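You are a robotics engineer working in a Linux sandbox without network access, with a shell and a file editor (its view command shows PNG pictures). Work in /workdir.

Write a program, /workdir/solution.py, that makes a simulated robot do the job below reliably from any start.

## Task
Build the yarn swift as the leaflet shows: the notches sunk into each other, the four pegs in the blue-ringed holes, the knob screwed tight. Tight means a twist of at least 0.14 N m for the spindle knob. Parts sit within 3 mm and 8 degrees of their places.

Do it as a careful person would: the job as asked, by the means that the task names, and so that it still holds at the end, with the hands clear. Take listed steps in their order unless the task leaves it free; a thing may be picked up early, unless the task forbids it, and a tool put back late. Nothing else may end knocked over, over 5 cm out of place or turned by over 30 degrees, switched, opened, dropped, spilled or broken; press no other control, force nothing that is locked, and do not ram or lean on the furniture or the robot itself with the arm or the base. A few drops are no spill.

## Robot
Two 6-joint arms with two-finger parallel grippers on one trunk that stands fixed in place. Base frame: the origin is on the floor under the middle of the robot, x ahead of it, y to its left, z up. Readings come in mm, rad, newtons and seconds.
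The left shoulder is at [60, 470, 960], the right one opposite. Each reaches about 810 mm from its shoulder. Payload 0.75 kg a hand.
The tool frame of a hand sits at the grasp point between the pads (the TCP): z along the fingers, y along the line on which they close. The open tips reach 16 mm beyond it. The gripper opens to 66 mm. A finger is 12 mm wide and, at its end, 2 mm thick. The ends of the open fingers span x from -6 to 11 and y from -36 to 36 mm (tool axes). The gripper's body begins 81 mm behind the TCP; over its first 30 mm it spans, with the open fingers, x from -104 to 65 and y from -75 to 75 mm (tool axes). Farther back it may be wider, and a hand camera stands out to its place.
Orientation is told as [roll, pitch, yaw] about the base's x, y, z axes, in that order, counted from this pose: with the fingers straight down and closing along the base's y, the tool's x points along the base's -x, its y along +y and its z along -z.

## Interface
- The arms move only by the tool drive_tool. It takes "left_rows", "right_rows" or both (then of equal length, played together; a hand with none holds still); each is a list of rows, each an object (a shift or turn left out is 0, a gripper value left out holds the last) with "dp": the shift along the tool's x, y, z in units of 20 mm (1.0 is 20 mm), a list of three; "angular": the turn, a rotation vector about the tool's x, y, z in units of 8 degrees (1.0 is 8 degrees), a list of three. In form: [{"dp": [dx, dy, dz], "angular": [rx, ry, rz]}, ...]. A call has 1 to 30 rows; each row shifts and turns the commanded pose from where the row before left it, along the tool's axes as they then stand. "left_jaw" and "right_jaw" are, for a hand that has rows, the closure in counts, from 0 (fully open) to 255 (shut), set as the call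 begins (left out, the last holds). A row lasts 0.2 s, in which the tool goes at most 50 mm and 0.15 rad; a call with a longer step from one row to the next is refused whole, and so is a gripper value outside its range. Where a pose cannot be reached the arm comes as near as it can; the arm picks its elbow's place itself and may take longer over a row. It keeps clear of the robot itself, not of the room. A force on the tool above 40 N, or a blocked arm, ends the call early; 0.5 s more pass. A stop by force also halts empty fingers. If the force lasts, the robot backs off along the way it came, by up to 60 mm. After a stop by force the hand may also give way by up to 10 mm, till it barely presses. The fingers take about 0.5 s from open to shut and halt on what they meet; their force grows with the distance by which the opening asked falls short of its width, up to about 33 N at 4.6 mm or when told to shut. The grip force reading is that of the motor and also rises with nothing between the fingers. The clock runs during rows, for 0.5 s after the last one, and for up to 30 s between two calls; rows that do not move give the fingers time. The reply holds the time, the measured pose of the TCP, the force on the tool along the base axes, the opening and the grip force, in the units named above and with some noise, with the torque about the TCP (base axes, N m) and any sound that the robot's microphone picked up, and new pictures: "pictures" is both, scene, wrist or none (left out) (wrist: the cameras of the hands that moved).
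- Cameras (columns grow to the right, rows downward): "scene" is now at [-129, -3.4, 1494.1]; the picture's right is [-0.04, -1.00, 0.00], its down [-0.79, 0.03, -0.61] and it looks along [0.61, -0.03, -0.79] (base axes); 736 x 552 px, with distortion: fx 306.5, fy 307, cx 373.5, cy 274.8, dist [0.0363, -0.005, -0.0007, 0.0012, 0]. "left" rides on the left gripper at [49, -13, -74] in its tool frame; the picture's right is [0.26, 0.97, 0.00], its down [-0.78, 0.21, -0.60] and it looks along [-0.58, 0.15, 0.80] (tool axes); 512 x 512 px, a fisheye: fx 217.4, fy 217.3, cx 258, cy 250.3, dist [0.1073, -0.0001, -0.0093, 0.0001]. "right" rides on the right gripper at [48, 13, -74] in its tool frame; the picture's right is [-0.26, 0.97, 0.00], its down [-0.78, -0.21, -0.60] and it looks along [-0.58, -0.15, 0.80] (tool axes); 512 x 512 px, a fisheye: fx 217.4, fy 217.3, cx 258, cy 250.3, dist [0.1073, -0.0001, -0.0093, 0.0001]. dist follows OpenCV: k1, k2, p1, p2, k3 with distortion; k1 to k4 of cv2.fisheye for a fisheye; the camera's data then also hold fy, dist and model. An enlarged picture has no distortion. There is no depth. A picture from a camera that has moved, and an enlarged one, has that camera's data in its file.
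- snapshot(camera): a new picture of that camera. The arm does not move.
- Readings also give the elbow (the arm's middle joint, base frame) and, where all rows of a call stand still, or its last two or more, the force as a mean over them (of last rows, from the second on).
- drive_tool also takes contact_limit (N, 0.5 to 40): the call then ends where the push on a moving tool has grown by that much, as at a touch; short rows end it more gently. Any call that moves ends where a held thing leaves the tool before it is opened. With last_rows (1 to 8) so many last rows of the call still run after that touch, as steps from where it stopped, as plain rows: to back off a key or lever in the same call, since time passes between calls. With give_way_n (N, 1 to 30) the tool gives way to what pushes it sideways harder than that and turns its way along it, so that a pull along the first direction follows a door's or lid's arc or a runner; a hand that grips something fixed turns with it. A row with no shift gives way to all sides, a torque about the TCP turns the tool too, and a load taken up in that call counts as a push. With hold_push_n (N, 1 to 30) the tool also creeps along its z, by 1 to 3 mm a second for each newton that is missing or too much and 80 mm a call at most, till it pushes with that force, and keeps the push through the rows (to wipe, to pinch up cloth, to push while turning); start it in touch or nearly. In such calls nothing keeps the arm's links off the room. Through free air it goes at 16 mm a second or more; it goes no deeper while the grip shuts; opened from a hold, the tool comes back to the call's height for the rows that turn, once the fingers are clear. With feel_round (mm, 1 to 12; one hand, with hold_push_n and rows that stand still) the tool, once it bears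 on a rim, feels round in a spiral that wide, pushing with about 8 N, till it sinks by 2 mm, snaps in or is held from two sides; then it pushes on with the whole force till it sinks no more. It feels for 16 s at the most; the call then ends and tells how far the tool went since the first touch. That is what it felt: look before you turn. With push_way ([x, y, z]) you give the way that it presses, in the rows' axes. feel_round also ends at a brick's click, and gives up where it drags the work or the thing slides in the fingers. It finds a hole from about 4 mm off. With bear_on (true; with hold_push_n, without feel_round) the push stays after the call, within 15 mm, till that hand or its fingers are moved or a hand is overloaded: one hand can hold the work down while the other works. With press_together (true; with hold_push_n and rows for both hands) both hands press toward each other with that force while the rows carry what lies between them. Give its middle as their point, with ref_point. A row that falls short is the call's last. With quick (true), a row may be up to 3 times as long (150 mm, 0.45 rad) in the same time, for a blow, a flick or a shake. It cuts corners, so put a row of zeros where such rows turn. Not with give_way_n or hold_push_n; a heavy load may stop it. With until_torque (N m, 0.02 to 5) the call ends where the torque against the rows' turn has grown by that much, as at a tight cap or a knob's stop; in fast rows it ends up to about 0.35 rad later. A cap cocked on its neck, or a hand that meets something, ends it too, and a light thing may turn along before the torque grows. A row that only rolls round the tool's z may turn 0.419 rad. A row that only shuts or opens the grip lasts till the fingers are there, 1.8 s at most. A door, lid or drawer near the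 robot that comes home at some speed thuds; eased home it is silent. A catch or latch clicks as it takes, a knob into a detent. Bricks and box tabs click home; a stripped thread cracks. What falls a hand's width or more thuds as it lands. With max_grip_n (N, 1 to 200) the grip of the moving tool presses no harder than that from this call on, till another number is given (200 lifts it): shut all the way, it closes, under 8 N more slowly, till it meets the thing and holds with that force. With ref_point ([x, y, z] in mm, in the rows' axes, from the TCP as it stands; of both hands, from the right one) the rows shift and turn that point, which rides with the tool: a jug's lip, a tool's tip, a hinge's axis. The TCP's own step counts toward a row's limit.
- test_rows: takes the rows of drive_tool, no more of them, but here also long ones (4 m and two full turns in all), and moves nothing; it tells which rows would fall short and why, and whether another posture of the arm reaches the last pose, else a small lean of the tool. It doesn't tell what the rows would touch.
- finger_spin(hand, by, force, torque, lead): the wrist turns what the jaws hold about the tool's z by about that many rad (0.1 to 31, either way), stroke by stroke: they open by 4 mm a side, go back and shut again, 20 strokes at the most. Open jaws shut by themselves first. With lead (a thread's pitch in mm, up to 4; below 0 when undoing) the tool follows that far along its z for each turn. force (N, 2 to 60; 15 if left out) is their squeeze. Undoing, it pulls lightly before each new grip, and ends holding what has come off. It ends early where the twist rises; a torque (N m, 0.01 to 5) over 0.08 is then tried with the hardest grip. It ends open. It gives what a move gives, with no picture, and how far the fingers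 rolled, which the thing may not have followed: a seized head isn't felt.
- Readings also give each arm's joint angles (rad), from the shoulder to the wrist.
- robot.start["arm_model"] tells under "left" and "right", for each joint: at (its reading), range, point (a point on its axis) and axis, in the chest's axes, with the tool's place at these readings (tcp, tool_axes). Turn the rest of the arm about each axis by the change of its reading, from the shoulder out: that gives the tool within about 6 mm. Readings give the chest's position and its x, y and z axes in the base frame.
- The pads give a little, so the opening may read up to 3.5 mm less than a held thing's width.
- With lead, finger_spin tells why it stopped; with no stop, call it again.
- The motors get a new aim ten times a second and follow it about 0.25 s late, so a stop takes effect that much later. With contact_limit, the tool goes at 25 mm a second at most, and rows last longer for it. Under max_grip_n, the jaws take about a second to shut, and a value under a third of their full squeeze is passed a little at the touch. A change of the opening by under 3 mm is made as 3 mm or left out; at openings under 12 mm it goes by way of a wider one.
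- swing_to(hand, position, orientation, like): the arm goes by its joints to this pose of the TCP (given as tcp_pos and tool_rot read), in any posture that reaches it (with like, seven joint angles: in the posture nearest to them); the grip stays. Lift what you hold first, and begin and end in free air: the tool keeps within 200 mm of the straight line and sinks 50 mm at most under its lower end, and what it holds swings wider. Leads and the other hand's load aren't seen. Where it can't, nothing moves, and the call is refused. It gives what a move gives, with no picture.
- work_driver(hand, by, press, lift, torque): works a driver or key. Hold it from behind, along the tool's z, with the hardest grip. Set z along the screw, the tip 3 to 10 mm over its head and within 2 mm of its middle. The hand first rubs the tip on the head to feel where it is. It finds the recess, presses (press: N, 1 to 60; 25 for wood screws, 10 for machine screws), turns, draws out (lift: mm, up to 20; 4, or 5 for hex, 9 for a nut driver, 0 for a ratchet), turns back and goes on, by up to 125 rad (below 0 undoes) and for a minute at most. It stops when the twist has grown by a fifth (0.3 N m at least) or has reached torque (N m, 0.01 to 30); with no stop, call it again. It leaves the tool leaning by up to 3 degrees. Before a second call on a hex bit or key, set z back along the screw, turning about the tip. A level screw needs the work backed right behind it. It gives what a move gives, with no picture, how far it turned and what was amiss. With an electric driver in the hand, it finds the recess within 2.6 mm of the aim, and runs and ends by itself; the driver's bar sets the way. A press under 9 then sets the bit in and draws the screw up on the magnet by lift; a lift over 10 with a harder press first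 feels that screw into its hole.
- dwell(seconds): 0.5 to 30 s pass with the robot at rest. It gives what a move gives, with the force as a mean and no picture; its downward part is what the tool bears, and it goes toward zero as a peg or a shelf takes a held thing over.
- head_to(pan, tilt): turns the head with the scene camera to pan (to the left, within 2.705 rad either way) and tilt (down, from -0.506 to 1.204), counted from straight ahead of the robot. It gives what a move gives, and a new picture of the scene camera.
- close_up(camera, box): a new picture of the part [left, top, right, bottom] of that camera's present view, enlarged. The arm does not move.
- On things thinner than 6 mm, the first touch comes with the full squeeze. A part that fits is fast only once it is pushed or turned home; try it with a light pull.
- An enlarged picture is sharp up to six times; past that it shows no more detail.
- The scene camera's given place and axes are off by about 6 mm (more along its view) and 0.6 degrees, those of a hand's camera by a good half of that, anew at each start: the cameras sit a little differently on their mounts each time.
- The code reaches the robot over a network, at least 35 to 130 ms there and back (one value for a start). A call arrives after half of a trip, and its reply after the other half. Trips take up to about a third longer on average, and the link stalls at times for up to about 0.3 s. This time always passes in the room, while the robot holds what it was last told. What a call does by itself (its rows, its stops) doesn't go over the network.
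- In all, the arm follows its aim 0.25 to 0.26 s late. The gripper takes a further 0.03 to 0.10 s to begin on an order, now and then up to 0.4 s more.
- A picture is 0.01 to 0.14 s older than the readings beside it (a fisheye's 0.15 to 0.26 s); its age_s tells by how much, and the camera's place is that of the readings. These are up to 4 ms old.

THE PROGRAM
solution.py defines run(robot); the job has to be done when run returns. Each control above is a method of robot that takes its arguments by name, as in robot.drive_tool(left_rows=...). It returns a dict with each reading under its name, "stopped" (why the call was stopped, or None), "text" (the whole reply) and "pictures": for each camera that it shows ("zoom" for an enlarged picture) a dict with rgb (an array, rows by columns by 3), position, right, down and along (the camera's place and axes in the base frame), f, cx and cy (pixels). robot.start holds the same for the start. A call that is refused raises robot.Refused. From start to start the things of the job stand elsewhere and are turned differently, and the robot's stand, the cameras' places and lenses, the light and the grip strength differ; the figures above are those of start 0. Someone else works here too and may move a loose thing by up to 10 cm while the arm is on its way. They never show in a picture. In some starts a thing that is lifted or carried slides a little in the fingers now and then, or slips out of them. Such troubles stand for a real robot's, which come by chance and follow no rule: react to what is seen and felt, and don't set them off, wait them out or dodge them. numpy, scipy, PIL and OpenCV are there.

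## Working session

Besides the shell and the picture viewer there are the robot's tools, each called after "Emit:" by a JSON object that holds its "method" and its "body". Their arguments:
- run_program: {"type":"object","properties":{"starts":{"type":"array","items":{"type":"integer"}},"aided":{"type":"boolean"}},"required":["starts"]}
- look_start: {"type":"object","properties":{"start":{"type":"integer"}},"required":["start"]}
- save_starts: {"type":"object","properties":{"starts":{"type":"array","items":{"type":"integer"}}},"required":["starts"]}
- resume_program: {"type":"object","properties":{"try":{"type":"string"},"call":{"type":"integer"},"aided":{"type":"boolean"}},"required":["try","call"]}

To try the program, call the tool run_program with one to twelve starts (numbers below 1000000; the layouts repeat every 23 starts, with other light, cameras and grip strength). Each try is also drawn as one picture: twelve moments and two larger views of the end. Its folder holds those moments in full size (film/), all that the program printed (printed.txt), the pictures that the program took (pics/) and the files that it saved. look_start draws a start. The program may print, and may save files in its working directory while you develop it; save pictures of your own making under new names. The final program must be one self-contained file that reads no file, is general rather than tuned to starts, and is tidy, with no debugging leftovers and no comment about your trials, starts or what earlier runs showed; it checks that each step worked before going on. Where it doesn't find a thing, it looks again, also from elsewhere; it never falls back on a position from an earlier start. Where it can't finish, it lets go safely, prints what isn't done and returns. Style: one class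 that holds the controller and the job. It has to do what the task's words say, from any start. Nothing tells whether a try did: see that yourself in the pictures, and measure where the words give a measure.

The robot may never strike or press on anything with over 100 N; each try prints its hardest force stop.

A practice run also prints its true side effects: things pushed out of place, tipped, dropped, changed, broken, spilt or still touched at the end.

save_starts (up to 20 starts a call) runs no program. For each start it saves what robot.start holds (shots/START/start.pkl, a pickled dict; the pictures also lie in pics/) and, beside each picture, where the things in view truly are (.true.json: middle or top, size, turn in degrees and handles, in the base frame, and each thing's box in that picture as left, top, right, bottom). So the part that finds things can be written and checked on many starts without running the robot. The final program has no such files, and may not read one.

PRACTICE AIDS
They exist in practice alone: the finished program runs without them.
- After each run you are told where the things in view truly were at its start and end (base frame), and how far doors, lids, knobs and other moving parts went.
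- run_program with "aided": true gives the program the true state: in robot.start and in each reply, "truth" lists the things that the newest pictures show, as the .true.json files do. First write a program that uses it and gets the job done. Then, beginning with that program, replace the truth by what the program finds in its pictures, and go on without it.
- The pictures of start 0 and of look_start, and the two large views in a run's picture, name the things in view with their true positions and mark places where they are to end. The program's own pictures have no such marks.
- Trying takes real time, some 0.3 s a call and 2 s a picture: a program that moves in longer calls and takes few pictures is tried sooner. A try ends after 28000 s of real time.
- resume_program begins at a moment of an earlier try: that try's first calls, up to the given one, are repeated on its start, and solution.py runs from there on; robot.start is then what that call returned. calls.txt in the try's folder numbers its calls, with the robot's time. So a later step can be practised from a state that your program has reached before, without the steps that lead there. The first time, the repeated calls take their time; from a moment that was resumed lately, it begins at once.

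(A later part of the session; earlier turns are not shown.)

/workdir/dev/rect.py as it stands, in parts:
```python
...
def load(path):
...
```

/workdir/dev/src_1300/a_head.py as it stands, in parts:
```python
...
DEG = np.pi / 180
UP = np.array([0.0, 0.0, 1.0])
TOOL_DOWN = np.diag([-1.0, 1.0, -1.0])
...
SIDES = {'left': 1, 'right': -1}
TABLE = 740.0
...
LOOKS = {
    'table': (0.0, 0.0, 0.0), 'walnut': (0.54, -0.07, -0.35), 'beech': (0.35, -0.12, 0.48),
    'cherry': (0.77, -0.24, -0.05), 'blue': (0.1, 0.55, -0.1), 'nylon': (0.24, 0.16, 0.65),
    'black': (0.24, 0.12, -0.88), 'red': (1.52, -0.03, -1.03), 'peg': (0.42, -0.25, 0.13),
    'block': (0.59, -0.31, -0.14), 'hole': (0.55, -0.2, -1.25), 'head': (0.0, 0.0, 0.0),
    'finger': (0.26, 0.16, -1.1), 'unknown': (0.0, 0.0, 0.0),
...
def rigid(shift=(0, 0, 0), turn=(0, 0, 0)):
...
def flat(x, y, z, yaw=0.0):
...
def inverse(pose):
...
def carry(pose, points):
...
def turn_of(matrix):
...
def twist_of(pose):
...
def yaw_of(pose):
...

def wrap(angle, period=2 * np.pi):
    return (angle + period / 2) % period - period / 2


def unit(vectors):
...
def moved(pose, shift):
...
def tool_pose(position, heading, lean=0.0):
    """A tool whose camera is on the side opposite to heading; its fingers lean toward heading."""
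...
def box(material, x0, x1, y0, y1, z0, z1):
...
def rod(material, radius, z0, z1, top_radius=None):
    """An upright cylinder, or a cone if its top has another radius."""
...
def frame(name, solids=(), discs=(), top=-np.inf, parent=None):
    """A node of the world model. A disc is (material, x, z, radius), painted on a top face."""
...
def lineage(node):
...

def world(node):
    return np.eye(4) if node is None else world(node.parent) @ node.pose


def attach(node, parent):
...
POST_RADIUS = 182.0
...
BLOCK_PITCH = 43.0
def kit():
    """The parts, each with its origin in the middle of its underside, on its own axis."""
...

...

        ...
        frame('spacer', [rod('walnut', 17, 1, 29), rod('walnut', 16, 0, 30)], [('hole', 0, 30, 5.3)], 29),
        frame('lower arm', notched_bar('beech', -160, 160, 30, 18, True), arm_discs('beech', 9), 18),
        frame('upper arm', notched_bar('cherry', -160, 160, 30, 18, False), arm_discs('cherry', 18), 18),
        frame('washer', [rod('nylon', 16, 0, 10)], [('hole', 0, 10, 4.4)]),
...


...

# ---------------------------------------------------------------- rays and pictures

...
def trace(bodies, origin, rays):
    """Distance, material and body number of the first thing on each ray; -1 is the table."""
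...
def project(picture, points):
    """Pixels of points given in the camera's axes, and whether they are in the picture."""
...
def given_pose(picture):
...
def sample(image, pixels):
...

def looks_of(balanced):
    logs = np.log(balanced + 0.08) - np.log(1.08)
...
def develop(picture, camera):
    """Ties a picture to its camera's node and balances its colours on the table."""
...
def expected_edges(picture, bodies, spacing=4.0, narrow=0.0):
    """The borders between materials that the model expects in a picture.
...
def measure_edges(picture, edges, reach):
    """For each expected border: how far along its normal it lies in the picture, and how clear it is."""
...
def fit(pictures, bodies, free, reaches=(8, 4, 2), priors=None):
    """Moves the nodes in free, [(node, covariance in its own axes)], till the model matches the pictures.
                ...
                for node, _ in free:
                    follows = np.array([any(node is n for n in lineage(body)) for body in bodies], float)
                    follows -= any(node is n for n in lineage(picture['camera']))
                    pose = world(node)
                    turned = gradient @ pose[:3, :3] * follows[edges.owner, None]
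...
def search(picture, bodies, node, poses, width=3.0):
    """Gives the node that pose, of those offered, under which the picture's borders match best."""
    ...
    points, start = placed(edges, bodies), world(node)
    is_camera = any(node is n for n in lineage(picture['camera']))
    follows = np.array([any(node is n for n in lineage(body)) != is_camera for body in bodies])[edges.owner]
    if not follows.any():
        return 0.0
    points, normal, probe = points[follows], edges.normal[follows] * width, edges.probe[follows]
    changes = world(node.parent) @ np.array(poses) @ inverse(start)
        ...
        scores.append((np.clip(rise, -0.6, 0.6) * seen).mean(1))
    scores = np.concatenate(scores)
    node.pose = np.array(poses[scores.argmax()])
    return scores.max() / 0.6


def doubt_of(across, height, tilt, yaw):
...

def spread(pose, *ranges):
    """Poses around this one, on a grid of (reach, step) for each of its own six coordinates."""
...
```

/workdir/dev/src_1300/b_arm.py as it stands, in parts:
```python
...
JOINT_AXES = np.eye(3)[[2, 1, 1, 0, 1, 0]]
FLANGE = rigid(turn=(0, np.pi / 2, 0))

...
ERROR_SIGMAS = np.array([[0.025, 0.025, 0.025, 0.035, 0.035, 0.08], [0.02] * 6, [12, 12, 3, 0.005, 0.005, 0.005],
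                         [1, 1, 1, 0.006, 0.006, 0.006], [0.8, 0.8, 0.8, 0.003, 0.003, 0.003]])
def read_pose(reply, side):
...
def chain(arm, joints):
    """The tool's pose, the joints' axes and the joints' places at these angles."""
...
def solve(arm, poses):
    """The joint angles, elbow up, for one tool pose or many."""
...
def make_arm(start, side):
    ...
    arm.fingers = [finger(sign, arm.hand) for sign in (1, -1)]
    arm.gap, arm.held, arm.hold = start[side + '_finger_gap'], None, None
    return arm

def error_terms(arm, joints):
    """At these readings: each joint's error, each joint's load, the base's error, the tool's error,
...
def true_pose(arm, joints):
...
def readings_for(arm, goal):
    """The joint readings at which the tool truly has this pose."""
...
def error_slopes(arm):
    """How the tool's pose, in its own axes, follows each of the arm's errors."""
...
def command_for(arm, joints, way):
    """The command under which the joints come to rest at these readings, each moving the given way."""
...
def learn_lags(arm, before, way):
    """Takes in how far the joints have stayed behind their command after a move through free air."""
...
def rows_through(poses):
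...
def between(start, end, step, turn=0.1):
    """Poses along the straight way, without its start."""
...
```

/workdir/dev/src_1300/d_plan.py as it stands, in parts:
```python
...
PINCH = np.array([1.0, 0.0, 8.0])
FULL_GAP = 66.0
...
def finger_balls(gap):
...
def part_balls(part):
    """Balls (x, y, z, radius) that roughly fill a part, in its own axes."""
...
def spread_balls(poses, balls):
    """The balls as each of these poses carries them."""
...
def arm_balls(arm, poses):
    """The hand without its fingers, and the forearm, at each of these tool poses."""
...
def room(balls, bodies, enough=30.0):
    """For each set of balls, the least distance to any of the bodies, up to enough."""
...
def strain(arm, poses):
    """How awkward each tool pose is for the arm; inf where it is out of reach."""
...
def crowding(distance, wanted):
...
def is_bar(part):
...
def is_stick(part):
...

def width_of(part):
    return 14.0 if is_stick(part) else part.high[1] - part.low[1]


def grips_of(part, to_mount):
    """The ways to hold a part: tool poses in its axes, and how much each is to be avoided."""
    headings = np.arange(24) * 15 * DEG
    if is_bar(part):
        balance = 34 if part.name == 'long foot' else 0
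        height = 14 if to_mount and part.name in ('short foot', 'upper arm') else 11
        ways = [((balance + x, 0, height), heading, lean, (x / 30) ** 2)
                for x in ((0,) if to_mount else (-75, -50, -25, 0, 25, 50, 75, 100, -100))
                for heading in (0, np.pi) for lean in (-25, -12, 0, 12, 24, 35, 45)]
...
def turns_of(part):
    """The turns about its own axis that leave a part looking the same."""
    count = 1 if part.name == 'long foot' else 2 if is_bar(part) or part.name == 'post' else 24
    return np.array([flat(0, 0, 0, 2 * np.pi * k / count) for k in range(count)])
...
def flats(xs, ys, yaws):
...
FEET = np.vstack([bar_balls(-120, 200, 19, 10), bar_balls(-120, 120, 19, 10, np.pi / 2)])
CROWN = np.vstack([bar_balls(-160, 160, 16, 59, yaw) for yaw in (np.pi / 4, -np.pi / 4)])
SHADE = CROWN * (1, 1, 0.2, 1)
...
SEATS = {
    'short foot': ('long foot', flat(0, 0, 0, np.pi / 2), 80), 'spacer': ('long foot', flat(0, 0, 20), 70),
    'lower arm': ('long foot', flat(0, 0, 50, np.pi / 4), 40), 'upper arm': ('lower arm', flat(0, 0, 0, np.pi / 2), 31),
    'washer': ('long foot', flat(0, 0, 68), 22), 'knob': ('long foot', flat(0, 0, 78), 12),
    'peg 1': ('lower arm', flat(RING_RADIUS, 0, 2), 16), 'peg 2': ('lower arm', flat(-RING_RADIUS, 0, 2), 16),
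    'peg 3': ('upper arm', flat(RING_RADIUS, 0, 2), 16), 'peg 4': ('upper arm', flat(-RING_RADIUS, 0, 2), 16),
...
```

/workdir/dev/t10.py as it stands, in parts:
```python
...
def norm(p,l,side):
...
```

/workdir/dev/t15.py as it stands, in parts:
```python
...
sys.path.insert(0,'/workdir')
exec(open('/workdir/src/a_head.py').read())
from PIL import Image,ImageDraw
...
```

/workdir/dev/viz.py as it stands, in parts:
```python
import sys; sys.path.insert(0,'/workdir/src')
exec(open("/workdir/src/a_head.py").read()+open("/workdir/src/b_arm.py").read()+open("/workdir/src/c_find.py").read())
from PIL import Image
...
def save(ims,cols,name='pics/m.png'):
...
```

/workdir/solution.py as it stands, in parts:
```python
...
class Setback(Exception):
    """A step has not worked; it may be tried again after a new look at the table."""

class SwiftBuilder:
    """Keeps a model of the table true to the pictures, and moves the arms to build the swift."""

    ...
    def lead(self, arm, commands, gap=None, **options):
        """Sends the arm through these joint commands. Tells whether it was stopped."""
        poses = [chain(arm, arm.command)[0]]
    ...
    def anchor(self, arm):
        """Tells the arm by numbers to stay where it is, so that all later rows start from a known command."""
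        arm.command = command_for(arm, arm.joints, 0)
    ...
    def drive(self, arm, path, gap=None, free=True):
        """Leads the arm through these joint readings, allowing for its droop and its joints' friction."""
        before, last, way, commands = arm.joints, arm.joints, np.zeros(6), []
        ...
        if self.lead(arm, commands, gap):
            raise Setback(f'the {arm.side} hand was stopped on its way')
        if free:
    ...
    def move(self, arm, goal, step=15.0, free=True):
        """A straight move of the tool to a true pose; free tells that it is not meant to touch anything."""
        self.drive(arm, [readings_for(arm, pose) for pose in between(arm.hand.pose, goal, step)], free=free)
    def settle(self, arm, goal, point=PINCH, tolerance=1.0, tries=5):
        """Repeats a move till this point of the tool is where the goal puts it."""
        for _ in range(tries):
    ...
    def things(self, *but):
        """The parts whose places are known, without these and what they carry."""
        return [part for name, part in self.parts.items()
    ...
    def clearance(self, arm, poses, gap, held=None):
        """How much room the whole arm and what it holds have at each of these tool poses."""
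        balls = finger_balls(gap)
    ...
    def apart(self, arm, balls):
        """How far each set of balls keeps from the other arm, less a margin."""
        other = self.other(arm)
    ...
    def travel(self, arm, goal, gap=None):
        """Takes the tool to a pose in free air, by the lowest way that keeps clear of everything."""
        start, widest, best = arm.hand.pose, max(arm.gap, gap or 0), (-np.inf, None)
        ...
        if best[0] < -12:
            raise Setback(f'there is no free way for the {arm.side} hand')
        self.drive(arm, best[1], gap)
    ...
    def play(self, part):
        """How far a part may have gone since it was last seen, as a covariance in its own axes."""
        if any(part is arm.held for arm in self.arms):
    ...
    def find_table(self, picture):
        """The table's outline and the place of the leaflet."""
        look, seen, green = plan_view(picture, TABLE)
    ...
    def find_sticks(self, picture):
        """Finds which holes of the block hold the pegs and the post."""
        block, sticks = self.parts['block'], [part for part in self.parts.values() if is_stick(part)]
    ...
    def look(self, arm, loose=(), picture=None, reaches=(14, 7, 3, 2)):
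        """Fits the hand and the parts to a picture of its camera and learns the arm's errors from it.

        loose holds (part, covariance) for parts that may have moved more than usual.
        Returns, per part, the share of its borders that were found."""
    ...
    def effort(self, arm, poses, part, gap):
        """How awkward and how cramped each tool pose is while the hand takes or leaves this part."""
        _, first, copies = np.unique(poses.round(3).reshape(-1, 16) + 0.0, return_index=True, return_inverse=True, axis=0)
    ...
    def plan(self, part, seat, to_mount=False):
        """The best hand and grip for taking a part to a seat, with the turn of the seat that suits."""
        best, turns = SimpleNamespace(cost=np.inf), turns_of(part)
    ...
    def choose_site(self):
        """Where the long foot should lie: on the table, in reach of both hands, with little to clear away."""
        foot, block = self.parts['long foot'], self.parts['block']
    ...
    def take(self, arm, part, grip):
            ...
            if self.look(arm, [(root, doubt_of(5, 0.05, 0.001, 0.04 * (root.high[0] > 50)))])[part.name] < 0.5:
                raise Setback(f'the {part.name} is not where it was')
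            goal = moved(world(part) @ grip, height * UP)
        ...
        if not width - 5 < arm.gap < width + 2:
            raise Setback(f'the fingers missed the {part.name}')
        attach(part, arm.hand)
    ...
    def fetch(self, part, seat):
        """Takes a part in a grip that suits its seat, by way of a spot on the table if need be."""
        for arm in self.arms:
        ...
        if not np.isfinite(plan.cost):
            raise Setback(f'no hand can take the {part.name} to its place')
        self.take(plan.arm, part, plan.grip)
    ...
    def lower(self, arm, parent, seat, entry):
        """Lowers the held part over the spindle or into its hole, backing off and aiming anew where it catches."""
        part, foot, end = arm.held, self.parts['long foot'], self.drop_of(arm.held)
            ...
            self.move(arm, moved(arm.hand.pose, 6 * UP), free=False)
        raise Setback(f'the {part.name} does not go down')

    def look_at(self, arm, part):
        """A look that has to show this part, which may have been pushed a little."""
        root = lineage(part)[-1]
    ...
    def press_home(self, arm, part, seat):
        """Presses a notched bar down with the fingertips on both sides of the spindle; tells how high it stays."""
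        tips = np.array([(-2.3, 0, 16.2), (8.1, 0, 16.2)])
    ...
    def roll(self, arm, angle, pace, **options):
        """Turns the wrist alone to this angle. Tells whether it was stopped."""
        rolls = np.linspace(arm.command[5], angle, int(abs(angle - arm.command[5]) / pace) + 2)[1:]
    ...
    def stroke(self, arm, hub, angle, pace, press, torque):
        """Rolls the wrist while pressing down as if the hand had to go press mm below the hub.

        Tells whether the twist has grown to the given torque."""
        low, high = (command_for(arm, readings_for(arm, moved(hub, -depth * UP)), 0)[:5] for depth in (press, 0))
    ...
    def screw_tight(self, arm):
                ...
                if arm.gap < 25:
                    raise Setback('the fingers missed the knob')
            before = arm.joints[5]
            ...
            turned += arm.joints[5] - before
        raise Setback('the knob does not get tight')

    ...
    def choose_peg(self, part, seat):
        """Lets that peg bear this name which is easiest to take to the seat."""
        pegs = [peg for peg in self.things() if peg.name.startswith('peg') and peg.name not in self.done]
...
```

View /workdir/pics/lay.png

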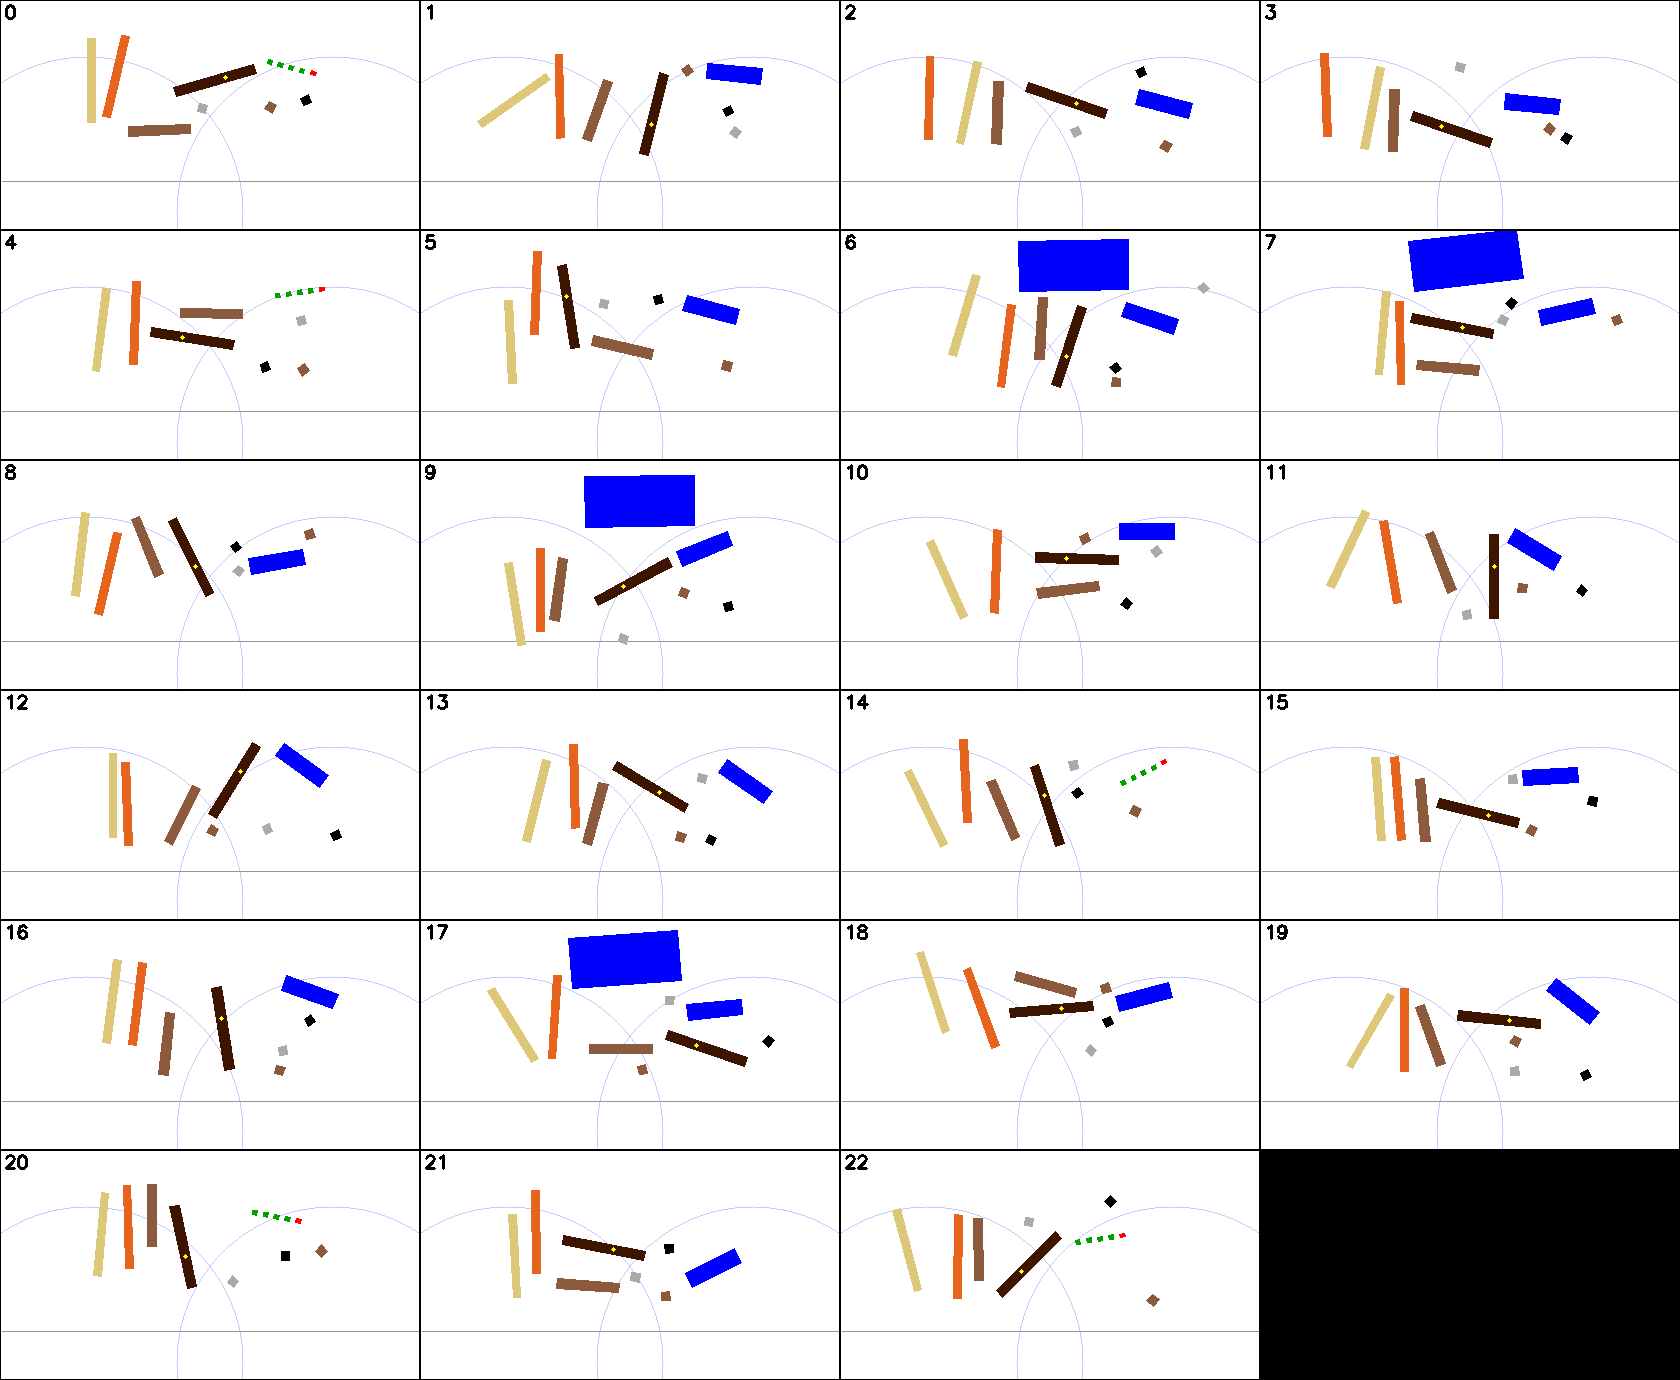

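```bash
cd /workdir && tail -45 runs/015_start25/out.txt | cut -c1-190; python - <<'E'
import json,glob
for f in glob.glob('shots/0/pics/*scene.true.json'):
    for t in json.load(open(f))['things']: print({k:v for k,v in t.items() if k!='box'})
E
```

```text
[120]   move [-0.4 0.7 -0.8 0.2 0.1 0.2] F [-1 0 -3] gap 35.6
[121] look left hand [0.1 0.0 0.0 -0.0 0.0 0.0] | long foot 0.67 [-1.0 -2.2 -0.0 -0.0 0.0 0.5] | short foot 0.93 [0.2 0.1 -0.1 0.3 0.0 -0.0] 
[122]   move [1.3 0.0 1.1 -0.3 -0.1 0.2] F [3 -6 -3] gap 35.6
[123] look left hand [0.2 0.0 0.0 -0.0 0.0 0.0] | short foot 0.91 [-0.1 0.0 0.1 0.1 -0.1 -0.0] 
[124]   move [-0.2 0.5 -2.0 0.2 0.0 -0.0] F [-2 4 1] gap 35.6
[125]   move [-0.5 0.9 -1.4 0.4 0.1 0.2] F [1 -1 -4] gap 35.6
[126]   move [0.0 -1.2 0.7 -0.2 -0.1 0.0] F [3 -7 -2] gap 35.6
[127]   move [0.0 -1.3 3.3 -0.2 -0.3 0.1] F [-2 3 8] gap 35.6
[128]   move [0.0 -1.3 3.3 -0.2 -0.3 0.1] F [-2 4 6] gap 35.6
[129]   move [-0.4 -0.0 1.4 -0.0 -0.0 0.1] F [2 -4 -2] gap 35.6
[130] look left hand [0.0 0.0 0.0 0.0 0.0 0.0] | long foot 0.49 [0.0 0.0 0.0 0.0 0.0 0.0] | short foot 0.92 [-0.2 -0.1 0.0 -0.2 0.0 0.0] 
[131]   move [-1.0 -0.9 1.1 -0.2 -0.1 -0.2] F [4 -6 -3] gap 35.6
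[132] look left hand [0.3 -0.1 0.1 -0.0 -0.0 0.0] | short foot 0.96 [0.2 0.1 -0.1 0.2 0.0 -0.0] 
[133]   move [0.5 0.3 3.9 0.0 -0.1 -0.2] F [-2 5 4] gap 35.6
[134]   move [0.5 0.3 3.9 0.0 -0.1 -0.2] F [-2 6 6] gap 35.6
[135]   move [-1.0 0.5 0.7 0.3 0.4 0.2] F [0 0 -4] gap 35.6
[136] look left hand [0.0 0.1 0.0 0.0 -0.0 0.0] | long foot 0.73 [-1.3 -1.3 0.0 0.0 -0.0 0.1] | short foot 0.95 [-0.0 -0.1 0.2 -0.2 -0.0 0.0] 
[137]   move [0.9 0.2 1.3 -0.0 0.2 0.0] F [3 -7 -4] gap 35.6
[138] look left hand [0.0 0.0 0.1 0.0 -0.0 0.0] | short foot 0.94 [0.1 0.0 -0.0 -0.0 -0.1 -0.0] 
[139]   move [0.6 -0.2 -0.2 -0.1 -0.3 0.1] F [-0 -1 -1] gap 35.6
[140]   move [0.5 -0.7 3.5 0.1 -0.1 -0.2] F [-0 4 4] gap 35.6
[141]   move [0.6 -0.8 3.4 0.1 -0.1 -0.2] F [-1 1 9] gap 35.6
[142]   move [-0.7 -0.1 1.3 -0.1 0.2 0.1] F [3 -3 -3] gap 35.6
[143] look left hand [0.1 -0.0 0.0 -0.0 0.0 0.0] | long foot 0.76 [-0.4 -3.1 -0.0 -0.0 0.0 1.1] | short foot 0.92 [-0.1 0.0 -0.0 0.1 0.1 0.0] 
[144]   move [-1.6 -0.2 1.3 0.3 0.1 -0.0] F [0 1 -2] gap 35.6
[145] look left hand [0.3 0.1 0.0 0.0 0.0 0.0] | short foot 0.96 [-0.2 -0.1 0.1 -0.1 -0.1 -0.0] 
[146]   move [0.0 -0.2 -0.8 0.1 -0.0 -0.0] F [3 -6 -2] gap 35.6
[147]   move [-0.1 -1.2 3.6 -0.1 -0.1 -0.1] F [-3 6 7] gap 35.6
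[148]   move [-0.1 -1.2 3.5 -0.1 0.0 -0.1] F [-2 4 6] gap 35.6
[149]   move [-0.5 -1.0 0.5 -0.3 0.1 0.1] F [3 -4 -3] gap 35.6
[150] look left hand [0.1 -0.0 0.1 -0.0 -0.0 0.0] | long foot 0.76 [0.6 -4.4 0.0 -0.0 -0.0 1.4] | short foot 0.94 [0.2 -0.1 0.0 -0.4 0.1 -0.0] 
[151]   move [-0.6 0.6 0.8 0.1 -0.1 -0.1] F [2 -0 -3] gap 35.6
[152] look left hand [0.2 0.2 -0.0 -0.0 -0.0 -0.0] | short foot 0.95 [0.1 0.0 -0.0 0.1 -0.0 0.0] 
[153]   move [1.0 -1.1 3.3 -0.0 -0.0 -0.1] F [-2 4 7] gap 35.6
[154]   move [1.2 -1.3 3.3 -0.1 -0.1 -0.1] F [-1 2 6] gap 35.6
[155]   move [0.4 -2.4 1.4 -0.5 0.0 0.0] F [3 -6 -3] gap 35.6
[156] look left hand [-0.1 -0.1 0.1 0.0 0.0 0.0] | long foot 0.83 [2.5 -0.3 0.0 -0.0 -0.0 0.6] | short foot 0.97 [-0.2 -0.1 0.1 -0.4 -0.0 -0.0] 
[157]   move [0.7 -0.3 -0.6 -0.2 -0.0 -0.0] F [2 -5 -1] gap 35.6
[158] look left hand [0.1 -0.0 0.0 -0.0 -0.0 -0.0] | short foot 0.96 [0.1 0.2 -0.1 0.5 0.0 0.0] 
[159]   move [0.1 0.1 -3.0 -0.0 0.0 -0.0] F [-1 4 0] gap 35.6
[160]   move [0.9 -0.6 0.3 0.1 0.1 0.2] F [0 -1 -4] gap 35.6
[161]   move [0.3 -1.3 1.3 0.0 -0.0 0.3] F [3 -6 -3] gap 35.6
[162]   move [0.2 -2.0 3.4 -0.4 -0.3 -0.3] F [-2 2 4] gap 35.6
[163]   move [0.2 -2.0 3.4 -0.4 -0.3 -0.3] F [-1 3 5] gap 35.6
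[164]   move [0.7 -1.5 2.1 -0.6 -0.2 -0.1] F [2 -6 -3] gap 35.6
{'name': 'long swift foot', 'centre': [569.0, -20.0, 785.0], 'size': [320.0, 36.0, 90.0], 'yaw': 106.0, 'tilt': 0, 'foot_top_z': [740.0, 830.0]}
{'name': 'short swift foot', 'centre': [376.0, 194.0, 750.0], 'size': [240.0, 36.0, 20.0], 'yaw': 92.0, 'tilt': 0, 'foot_top_z': [740.0, 760.0]}
{'name': 'tall spacer', 'centre': [464.0, -234.0, 755.0], 'size': [34.0, 34.0, 30.0], 'yaw': -120.0, 'tilt': 0, 'foot_top_z': [740.0, 770.0]}
{'name': 'lower swift arm', 'centre': [567.0, 456.0, 749.0], 'size': [320.0, 30.0, 18.0], 'yaw': 180.0, 'tilt': 0, 'foot_top_z': [740.0, 758.0]}
{'name': 'upper swift arm', 'centre': [583.0, 361.0, 749.0], 'size': [320.0, 30.0, 18.0], 'yaw': -13.0, 'tilt': 0, 'foot_top_z': [740.0, 758.0]}
{'name': 'nylon washer', 'centre': [458.0, 30.0, 745.0], 'size': [32.0, 32.0, 10.0], 'yaw': 166.0, 'tilt': 0, 'foot_top_z': [740.0, 750.0]}
{'name': 'skein peg', 'centre': [637.0, -230.0, 802.0], 'size': [17.0, 17.0, 109.0], 'yaw': -104.0, 'tilt': 0, 'foot_top_z': [748.0, 857.0]}
{'name': 'skein peg', 'centre': [626.0, -271.0, 802.0], 'size': [17.0, 17.0, 109.0], 'yaw': -104.0, 'tilt': 0, 'foot_top_z': [748.0, 857.0]}
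{'name': 'skein peg', 'centre': [616.0, -313.0, 802.0], 'size': [17.0, 17.0, 109.0], 'yaw': -104.0, 'tilt': 0, 'foot_top_z': [748.0, 857.0]}
{'name': 'skein peg', 'centre': [605.0, -355.0, 802.0], 'size': [17.0, 17.0, 109.0], 'yaw': -104.0, 'tilt': 0, 'foot_top_z': [748.0, 857.0]}
{'name': 'yarn guide post', 'centre': [595.0, -397.0, 810.0], 'size': [19.0, 14.0, 124.0], 'yaw': -104.0, 'tilt': 0, 'foot_top_z': [748.0, 872.0]}
{'name': 'spindle knob', 'centre': [491.0, -369.0, 751.0], 'size': [32.0, 32.0, 22.0], 'yaw': -67.0, 'tilt': 0, 'foot_top_z': [740.0, 762.0]}
```

```bash
cd /workdir && python - <<'E'
import re
def sub(path, old, new, count=1):
    s=open(path).read()
    assert s.count(old)>=1, (path, old)
    if count==1: assert s.count(old)==1, (path, old, s.count(old))
    open(path,'w').write(s.replace(old,new))
A='src/a_head.py'; D='src/d_plan.py'; B='src/b_arm.py'
sub(A,'''def world(node):''','''def carries(node, other):
    """Whether the other node is this one or moves with it."""
    return any(node is above for above in lineage(other))


def world(node):''')
sub(A,'''                    follows = np.array([any(node is n for n in lineage(body)) for body in bodies], float)
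                    follows -= any(node is n for n in lineage(picture['camera']))
''','''                    follows = np.array([carries(node, body) for body in bodies], float) - carries(node, picture['camera'])
''')
sub(A,'''    is_camera = any(node is n for n in lineage(picture['camera']))
    follows = np.array([any(node is n for n in lineage(body)) != is_camera for body in bodies])[edges.owner]
    if not follows.any():
        return 0.0
''','''    is_camera = carries(node, picture['camera'])
    follows = np.array([carries(node, body) != is_camera for body in bodies])[edges.owner]
    if not follows.any():
        return
''')
sub(A,'''    scores = np.concatenate(scores)
    node.pose = np.array(poses[scores.argmax()])
    return scores.max() / 0.6
''','''    node.pose = np.array(poses[np.concatenate(scores).argmax()])
''')
sub(A,'''def spread(pose, *ranges):''','''def sliding(part, across):
    """The covariance, in its own axes, of a part that may have slid this far on the table."""
    back = np.kron(np.eye(2), world(part)[:3, :3].T)
    return back @ doubt_of(across, 0.05, 0.001, across / 130) @ back.T


def spread(pose, *ranges):''')
sub(A,'''def wrap(angle,''','''def tilt_of(pose):
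    return np.arccos(np.clip(pose[2, 2], -1, 1))


def wrap(angle,''')
sub(B,'''    arm.gap, arm.held, arm.hold = start[side + '_finger_gap'], None, None
''','''    arm.gap, arm.shut = start[side + '_finger_gap'], False
    arm.held = arm.hold = arm.source = None
''')
sub(D,'''def width_of(part):
    return 14.0 if is_stick(part) else part.high[1] - part.low[1]
''','''def is_peg(part):
    return part.name.startswith('peg')


def width_of(part):
    return 14.0 if is_stick(part) else part.high[1] - part.low[1]


def rests_of(part):
    """The ways a part can rest on the table: its pose about the middle of its footprint, and its size there."""
    (x0, _, _), (x1, _, height), width = part.low, part.high, width_of(part)
    rests = [] if is_stick(part) else [(rigid((-(x0 + x1) / 2, 0, 0)), (x1 - x0, width, min(height, 24)))]
    if is_stick(part) or part.name in ('spacer', 'knob'):
        rests.append((rigid((-height / 2, 0, width / 2), (0, np.pi / 2, 0)), (height, width, width)))
    return rests
''')
sub(D,'''    headings = np.arange(24) * 15 * DEG
    if is_bar(part):''','''    headings = np.arange(24) * 15 * DEG
    if tilt_of(world(part)) > 1:
        x, height = (-4, 62) if is_stick(part) else (0, part.high[2] / 2)
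        ways = [((x, 0, height), heading, sign * lean, 0)
                for heading, sign in ((0, 1), (np.pi, -1)) for lean in (48, 55, 62)]
    elif is_bar(part):''')
sub(D,'''    """The turns about its own axis that leave a part looking the same."""
''','''    """The turns about its own axis with which a part may go to its seat. Pegs bind at other turns."""
    if is_peg(part):
        return np.array([flat(0, 0, 0, (45 + 90 * k + off) * DEG) for k in range(4) for off in (0, -9, 9)])
''')
E
cat > src/e_job.py <<'E'


# ---------------------------------------------------------------- the job

STROKE = 1.5 * np.pi
SNUG, TIGHT = 0.1, 0.24
PATIENCE = 6

# Where to aim, try after try, when a part catches: x and y at a hole, the yaw in degrees at a notch.
PROBES = [(0, 0, 0), (0, 0, 0), (1.5, 0, 0.8), (-1.5, 0, -0.8), (0, 1.5, 0), (0, -1.5, 1.5), (0, 0, -1.5),
          (2, 2, 0.5), (-2, -2, -0.5), (-2, 2, 2.2), (2, -2, -2.2), (0, 0, 0)]

# From where the left hand looks over the table: x, y, heading and lean in degrees. The right hand mirrors it.
VIEWPOINTS = [(430, 330, -20, 0), (400, 140, -100, 0), (480, 250, -20, 25), (400, 430, 70, 0)]


class Setback(Exception):
    """A step has not worked; it may be tried again after a new look at the table."""


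class SwiftBuilder:
    """Keeps a model of the table true to the pictures, and moves the arms to build the swift."""

    def __init__(self, robot):
        self.robot = robot
        self.arms = [make_arm(robot.start, side) for side in SIDES]
        self.parts = kit()
        self.foot, self.block = self.parts['long foot'], self.parts['block']
        self.missing, self.done = set(self.parts), set()
        self.head = frame('head')
        self.stand = frame('stand', [box('unknown', -300, 182, -640, 640, 780, 837)])
        self.leaflet = frame('leaflet', [box('unknown', 0, 200, -205, 205, 0, 60),
                                         box('unknown', 15, 190, -205, 205, 60, 140),
                                         box('unknown', 40, 160, -205, 205, 140, 270)])
        self.leaflet.pose = flat(2000, 0, TABLE)
        self.table = self.site = None
        self.note(robot.start)

    # ------------------------------------------------------------ moving

    def note(self, reply):
        for arm in self.arms:
            arm.joints, arm.gap = solve(arm, read_pose(reply, arm.side)), reply[arm.side + '_finger_gap']
            arm.hand.pose = true_pose(arm, arm.joints)
            for blade, sign in zip(arm.fingers, (1, -1)):
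                blade.pose = rigid((0, sign * arm.gap / 2, 0))
        return reply

    def lead(self, arm, commands, gap=None, **options):
        """Sends the arm through these joint commands. Tells whether it was stopped."""
        poses = [chain(arm, arm.command)[0]]
        for command in commands:
            only_rolls = np.abs(command - arm.command)[:5].max() < 1e-9
            poses += between(poses[-1], chain(arm, command)[0], 45, 0.4 if only_rolls else 0.14)
            arm.command = command
        rows = rows_through(poses) + [{}] * (2 if gap is None else 4)
        if gap is not None:
            options[arm.side + '_jaw'] = int(np.clip((FULL_GAP - gap) * 255 / FULL_GAP, 0, 255))
            arm.shut = gap == 0
        for first in range(0, len(rows), 30):
            reply = self.note(self.robot.drive_tool(**{arm.side + '_rows': rows[first:first + 30]}, **options))
            if reply['stopped']:
                self.anchor(arm)
                break
        if arm.held and arm.gap < width_of(arm.held) - 6:
            part, arm.held = arm.held, None
            part.parent, part.pose = arm.source
            self.missing.add(part.name)
            raise Setback(f'the {part.name} has slipped out of the fingers')
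        return bool(reply['stopped'])

    def anchor(self, arm):
        """Tells the arm by numbers to stay where it is, so that all later rows start from a known command."""
        arm.command = command_for(arm, arm.joints, 0)
        pose = chain(arm, arm.command)[0]
        angles = Rotation.from_matrix(pose[:3, :3] @ TOOL_DOWN).as_euler('xyz')
        self.note(self.robot.swing_to(hand=arm.side, position=pose[:3, 3].tolist(), orientation=angles.tolist()))
        arm.lag_doubt[:, 0, 0] += 0.005 ** 2

    def drive(self, arm, path, gap=None, free=True):
        """Leads the arm through these joint readings, allowing for its droop and its joints' friction."""
        before, last, way, commands = arm.joints, arm.joints, np.zeros(6), []
        for joints in path:
            moves = np.abs(joints - last) > 0.001
            way, last = np.where(moves, np.sign(joints - last), way), np.where(moves, joints, last)
            commands.append(command_for(arm, joints, way))
        if self.lead(arm, commands, gap):
            raise Setback(f'the {arm.side} hand was stopped on its way')
        if free:
            learn_lags(arm, before, way)

    def move(self, arm, goal, step=15.0, free=True):
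        """A straight move of the tool to a true pose; free tells that it is not meant to touch anything."""
        self.drive(arm, [readings_for(arm, pose) for pose in between(arm.hand.pose, goal, step)], free=free)

    def rise(self, arm, height, **options):
        self.move(arm, moved(arm.hand.pose, height * UP), **options)

    def settle(self, arm, goal, point=PINCH, tolerance=1.3):
        """Repeats a move till this point of the tool is where the goal puts it."""
        for _ in range(3):
            miss = (carry(arm.hand.pose, point) - carry(goal, point)) * (1, 1, 0.5)
            if np.linalg.norm(miss) < tolerance and np.linalg.norm(turn_of(inverse(goal) @ arm.hand.pose)) < 0.02:
                break
            self.move(arm, goal)

    def set_gap(self, arm, gap):
        self.lead(arm, [], gap)

    def things(self, *but):
        """The parts whose places are known, without these and what they carry."""
        but += tuple(self.parts[name] for name in self.missing)
        return [part for part in self.parts.values() if not any(carries(node, part) for node in but)]

    def holder(self, part):
        return next((arm for arm in self.arms if arm.held is part), None)

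    def other(self, arm):
        return self.arms[arm is self.arms[0]]

    def clearance(self, arm, poses, gap):
        """How much room the whole arm and what it holds have at each of these tool poses."""
        balls = finger_balls(gap)
        if arm.held:
            balls = np.vstack([balls, spread_balls(arm.held.pose[None], part_balls(arm.held))[0]])
        balls = np.hstack([spread_balls(poses, balls), arm_balls(arm, poses)])
        distance = room(balls, self.things(arm.hand) + [self.stand, self.leaflet])
        return np.minimum(np.minimum(distance, (balls[..., 2] - balls[..., 3]).min(1) - TABLE), self.apart(arm, balls))

    def apart(self, arm, balls):
        """How far each set of balls keeps from the other arm, less a margin."""
        other = self.other(arm)
        pose = other.hand.pose[None]
        least = np.full(balls.shape[:2], np.inf)
        for *centre, radius in np.hstack([arm_balls(other, pose), spread_balls(pose, finger_balls(other.gap)[8::2])])[0]:
            least = np.minimum(least, np.linalg.norm(balls[..., :3] - centre, axis=2) - balls[..., 3] - radius)
        return least.min(1) - 10

    def travel(self, arm, goal, gap=None):
        """Takes the tool to a pose in free air, by the lowest way that keeps clear of everything."""
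        start, widest, best = arm.hand.pose, max(arm.gap, gap or 0), (-np.inf, None)
        low = min(start[2, 3], goal[2, 3])
        for height in low + np.array([0, 25, 50, 75, 100, 130, 160, 200, 250, 300]):
            raised = [moved(pose, max(height - pose[2, 3], 0) * UP) for pose in (start, goal)]
            ends = [np.clip(readings_for(arm, pose), arm.lowest, arm.highest) for pose in raised]
            path = [readings_for(arm, pose) for pose in between(start, raised[0], 20)]
            path += list(np.linspace(*ends, int(np.max(np.abs(ends[1] - ends[0]) / JOINT_PACE)) + 2))
            path += [readings_for(arm, pose) for pose in between(raised[1], goal, 20)]
            path = np.clip(path, arm.lowest, arm.highest)
            poses = np.array([true_pose(arm, joints) for joints in path])
            distance = self.clearance(arm, poses, widest)
            away = [np.linalg.norm(poses[:, :2, 3] - end[:2, 3], axis=1) + 150 * np.abs(path - joints)[:, 3:].max(1)
                    for end, joints in zip((start, goal), ends)]
            wanted = np.minimum(np.minimum(distance[0] + 0.4 * away[0], distance[-1] + 0.4 * away[1]) - 4, 20)
            spare = np.min(distance - wanted)
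            best = max(best, (spare, path), key=lambda option: option[0])
            if spare >= 0:
                break
        if best[0] < -12:
            raise Setback(f'there is no free way for the {arm.side} hand')
        self.drive(arm, best[1], gap)

    def park(self, arm):
        goal = tool_pose((230, SIDES[arm.side] * 660, 1000), SIDES[arm.side] * 45 * DEG)
        if np.linalg.norm(arm.hand.pose[:3, 3] - goal[:3, 3]) > 40 and not arm.held:
            self.travel(arm, goal)

    # ------------------------------------------------------------ seeing

    def scenery(self):
        hands = [node for arm in self.arms for node in arm.fingers + [arm.hand]]
        return self.things() + [self.stand, self.leaflet] + hands

    def play(self, part):
        """How far a part may have gone since it was last seen, as a covariance in its own axes."""
        if self.holder(part):
            return doubt_of(2, 2, 0.04, 0.04 if is_bar(part) else 0.001)
        if part.parent is None:
            return sliding(part, 2)
        return doubt_of(0.3, 0.2, 0.005, {'lower arm': 0.05, 'upper arm': 0.01, 'short foot': 0.01}.get(part.name, 0))

    def scene_picture(self):
        for arm in self.arms:
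            self.park(arm)
        wide = self.note(self.robot.head_to(pan=0, tilt=0.9))['pictures']['scene']
        tiles = []
        for span in ((-780, -230), (-270, 270), (230, 780)):
            corners = [(x, y, z) for x, z in ((210, TABLE), (780, TABLE + 60)) for y in span]
            pixels = project(wide, carry(inverse(given_pose(wide)), corners))[0]
            edges = np.clip(np.r_[pixels.min(0), pixels.max(0)], 0, wide['rgb'].shape[1::-1] * 2)
            tiles.append(self.robot.close_up(camera='scene', box=edges.round().tolist())['pictures']['zoom'])
        if self.table is None:
            self.head.pose = given_pose(wide)
        return develop(stitch(tiles), self.head)

    def snapshot(self, arm):
        return develop(self.robot.snapshot(camera=arm.side)['pictures'][arm.side], arm.camera)

    def find_table(self, picture):
        """The table's outline and the place of the leaflet."""
        look, seen, green = plan_view(picture, TABLE)
        self.table = cv2.convexHull(GRID[largest(green)][:, :2].astype(np.float32))
        paper = seen & ~green & (likeness(look, 'nylon') > 0.3) & self.on_table(GRID) & (GRID[..., 0] > 450)
        paper = largest(cv2.morphologyEx(paper.astype(np.uint8), cv2.MORPH_OPEN, np.ones((5, 5))))
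        columns = np.flatnonzero(paper.any(0))
        if len(columns) * CELL < 200:
            return
        front = GRID[paper.argmax(0)[columns], columns]
        lines = [(slope, np.median(front[:, 0] - slope * front[:, 1])) for slope in np.arange(-0.7, 0.7, 0.01)]
        slope, x = min(lines, key=lambda line: np.minimum(np.abs(front[:, 0] - np.polyval(line, front[:, 1])), 10).sum())
        y = np.mean(np.percentile(front[np.abs(front[:, 0] - x - slope * front[:, 1]) < 8, 1], (0, 100)))
        self.leaflet.pose = flat(x + slope * y, y, TABLE, -np.arctan(slope))

    def on_table(self, points, margin=0.0):
        corners = self.table[:, 0].astype(float)
        inward = unit(np.roll(corners, -1, 0) - corners)[:, ::-1] * (-1, 1)
        return (np.asarray(points)[..., :2] @ inward.T - (inward * corners).sum(1)).min(-1) > margin

    def locate(self, picture, part):
        """Fits a part, with all it carries, to a picture, starting near its place in the model.

        Returns the share of its borders that were found, and how many were expected."""
        bodies, is_long = self.scenery(), (part.high - part.low).max() > 100
        if self.holder(part):
            slides = spread(rigid(PINCH), (14, 2), 0, (14, 2), 0, (0.4, 0.04), 0)
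            poses, doubt = [slide @ rigid(-PINCH) @ part.pose for slide in slides], self.play(part)
        elif part.parent is None:
            level = flat(*part.pose[:3, 3], yaw_of(part.pose) if tilt_of(part.pose) < 1 else 0)
            slides = spread(level, (45 if is_bar(part) else 9, 3), (9, 3), 0, 0, 0, (0.05, 0.025) if is_long else 0)
            poses, doubt = [slide @ inverse(level) @ part.pose for slide in slides], sliding(part, 6)
        else:
            poses = spread(part.pose, 0, 0, (21, 1.5), 0, 0, (0.6, 0.03) if is_bar(part) else 0)
            doubt = doubt_of(1, 3, 0.03, 0.03 * is_bar(part))
        search(picture, bodies, part, poses)
        tally = fit([picture], bodies, [(part, doubt)], (6, 3, 2))[0]
        count, found = sum(tally[body.name] for body in self.things() if carries(part, body))
        return found / max(count, 15), count

    def places_for(self, picture, part):
        """Where a missing part may be, by the picture's colours: (score, parent, pose)."""
        places = [(0.7, part.parent, part.pose)] if part.pose[2, 3] or part.parent else []
        if part.name == self.next_step() and part.name in SEATS:
            places.append((0.7, self.parts[SEATS[part.name][0]], SEATS[part.name][1]))
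        eye = world(picture['camera'])[:3, 3]
        for rest, (length, width, height) in rests_of(part):
            look, seen, _ = plan_view(picture, TABLE + height / 2)
            chance = likeness(look, list(LOOKS)[part.solids[0].material]) * seen
            chance *= picture['camera'] is not self.head or self.on_table(GRID, -10)
            cells = chance > 0.1
            chance[cells] *= trace(self.scenery(), eye, unit(GRID[cells] + (TABLE + height / 2) * UP - eye))[2] < 0
            yaws = (0,) if part is not self.foot and tilt_of(rest) < 1 else np.arange(2 if length > 50 else 12) * np.pi / (
                1 if length > 50 else 6)
            for score, place in patches(chance, length, width, 3):
                places += [(score, None, place @ flat(0, 0, TABLE, yaw) @ rest) for yaw in yaws]
        return places

    def seek(self, picture):
        """Looks for the missing parts all over a picture."""
        for name in [name for name in SEEK_ORDER if name in self.missing]:
            part = self.parts[name]
            if part.parent is not None and part.parent.name in self.missing or self.block.name in self.missing and is_stick(part):
                continue
            best = (0.0, part.parent, part.pose)
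            places = self.places_for(picture, part)
            self.missing.remove(name)
            for score, part.parent, part.pose in places:
                match = self.locate(picture, part)[0]
                if match > 0.6:
                    best = max(best, (match + score - 0.2 * (tilt_of(part.pose) > 1), part.parent, part.pose),
                               key=lambda option: option[0])
            score, part.parent, part.pose = best
            if not score:
                self.missing.add(name)
            elif part is self.block and self.parts['post'].parent is None and 'post' in self.missing:
                self.find_sticks(picture)
                return self.seek(picture)

    def find_sticks(self, picture):
        """Finds which holes of the block hold the pegs and the post."""
        holes = [flat(k * BLOCK_PITCH, 0, 8) for k in range(-2, 3)]
        shafts = np.array([carry(self.block.pose @ hole, np.outer(np.arange(30, 90, 5), UP)) for hole in holes])
        look = looks_of(sample(picture['balanced'], project(picture, carry(inverse(world(picture['camera'])), shafts))[0]))
        red = likeness(look, 'red').mean(1).argmax()
        for stick, hole in zip(filter(is_stick, self.parts.values()), [holes.pop(red)] + holes):
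            stick.parent, stick.pose = self.block, hole
            self.missing.discard(stick.name)

    def survey(self):
        """Checks with the scene camera that every part is where the model has it, and looks for those that are not."""
        picture = self.scene_picture()
        if self.table is None:
            self.find_table(picture)
            self.seek(picture)
        free = [(part, sliding(part, 8) if part.parent is None else self.play(part)) for part in self.things()]
        priors = [part.pose for part, _ in free]
        tally = fit([picture], self.scenery(), [(self.head, doubt_of(5, 7, 0.01, 0.01))] + free, (6, 3, 2, 2))[0]
        for (part, _), prior in zip(free, priors):
            count, found = tally[part.name]
            if found < 0.55 * count - 4 and not self.holder(part):
                part.pose = prior
                if part.parent is None or is_stick(part):
                    self.missing.add(part.name)
        self.seek(picture)
        return picture

    def look(self, arm, loose=None, picture=None):
        """Fits the hand and the parts to a picture of its camera and learns the arm's errors from it.

        loose is a part that may have moved more than usual. Returns, per part, the share of its borders found."""
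        picture = picture or self.snapshot(arm)
        keep = np.r_[np.ones(24), np.full(6, error_terms(arm, arm.joints)[4])]
        arm.errors, arm.seen_at = arm.errors * keep.reshape(5, 6), arm.joints
        arm.doubt = arm.doubt * np.outer(keep, keep) + np.diag((1.03 - keep ** 2) * (np.arange(30) >= 24)
                                                              * ERROR_SIGMAS.ravel() ** 2)
        arm.hand.pose = expected = true_pose(arm, arm.joints)
        slopes, bodies = error_slopes(arm), self.scenery()
        doubt = slopes @ arm.doubt @ slopes.T
        free = [(arm.hand, doubt)] + [(part, sliding(part, 4.5) if part is loose else self.play(part))
                                      for part in self.things()]
        priors = [arm.hold if node is arm.held else node.pose for node, _ in free]
        if np.trace(doubt[3:, 3:]) > 0.03 ** 2:
            turns = spread(np.eye(4), 0, 0, 0, (0.18, 0.02), (0.18, 0.02), (0.15, 0.03))
            search(picture, bodies, arm.hand, [expected @ arm.camera.pose @ turn @ inverse(arm.camera.pose)
                                               for turn in turns], 4)
        tally, covariance = fit([picture], bodies, free, (14, 7, 3, 2), priors)
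        shares = {name: found / max(count, 10) for name, (count, found) in tally.items()}
        count, found = sum((tally[part.name] for part in self.things(arm.hand)), np.zeros(2))
        agrees = found > 0.5 * count + 10
        for (node, _), prior in zip(free[1:], priors[1:]):
            unseen = shares[node.name] < 0.4 and not any(child.parent is node for child in self.things())
            if unseen or not (agrees or node is arm.held):
                node.pose = prior
        if agrees:
            gain = arm.doubt @ slopes.T @ np.linalg.inv(doubt)
            arm.errors = arm.errors + (gain @ twist_of(inverse(expected) @ arm.hand.pose)).reshape(5, 6)
            arm.doubt = arm.doubt - gain @ (doubt - covariance[:6, :6]) @ gain.T
        arm.hand.pose = true_pose(arm, arm.joints)
        if arm.held:
            self.follow_slide(arm, picture, shares[arm.held.name])
        return shares

    def follow_slide(self, arm, picture, share):
        """Takes the held part's place in the fingers anew if it has slid."""
        part, fitted = arm.held, arm.held.pose
        if share < 0.6 and self.locate(picture, part)[0] < max(share + 0.1, 0.5):
            part.pose = fitted
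        slide = twist_of(inverse(rigid(PINCH)) @ part.pose @ inverse(arm.hold) @ rigid(PINCH))
        if np.linalg.norm(slide / (2.5, 2.5, 2.5, 0.045, 0.045, 0.045)) > 1:
            arm.hold = part.pose

    def look_at(self, arm, part, picture=None):
        """A look that has to show this part, which may have been pushed a little."""
        if self.look(arm, lineage(part)[-1], picture).get(part.name, 0) < 0.45:
            raise Setback(f'the {part.name} is not where it was')

    def look_around(self, arm):
        """Learns how the camera sits on the hand and how the arm errs, and looks for missing parts from close by."""
        sign, mount = SIDES[arm.side], doubt_of(4, 4, 0.005, 0.005)
        self.park(self.other(arm))
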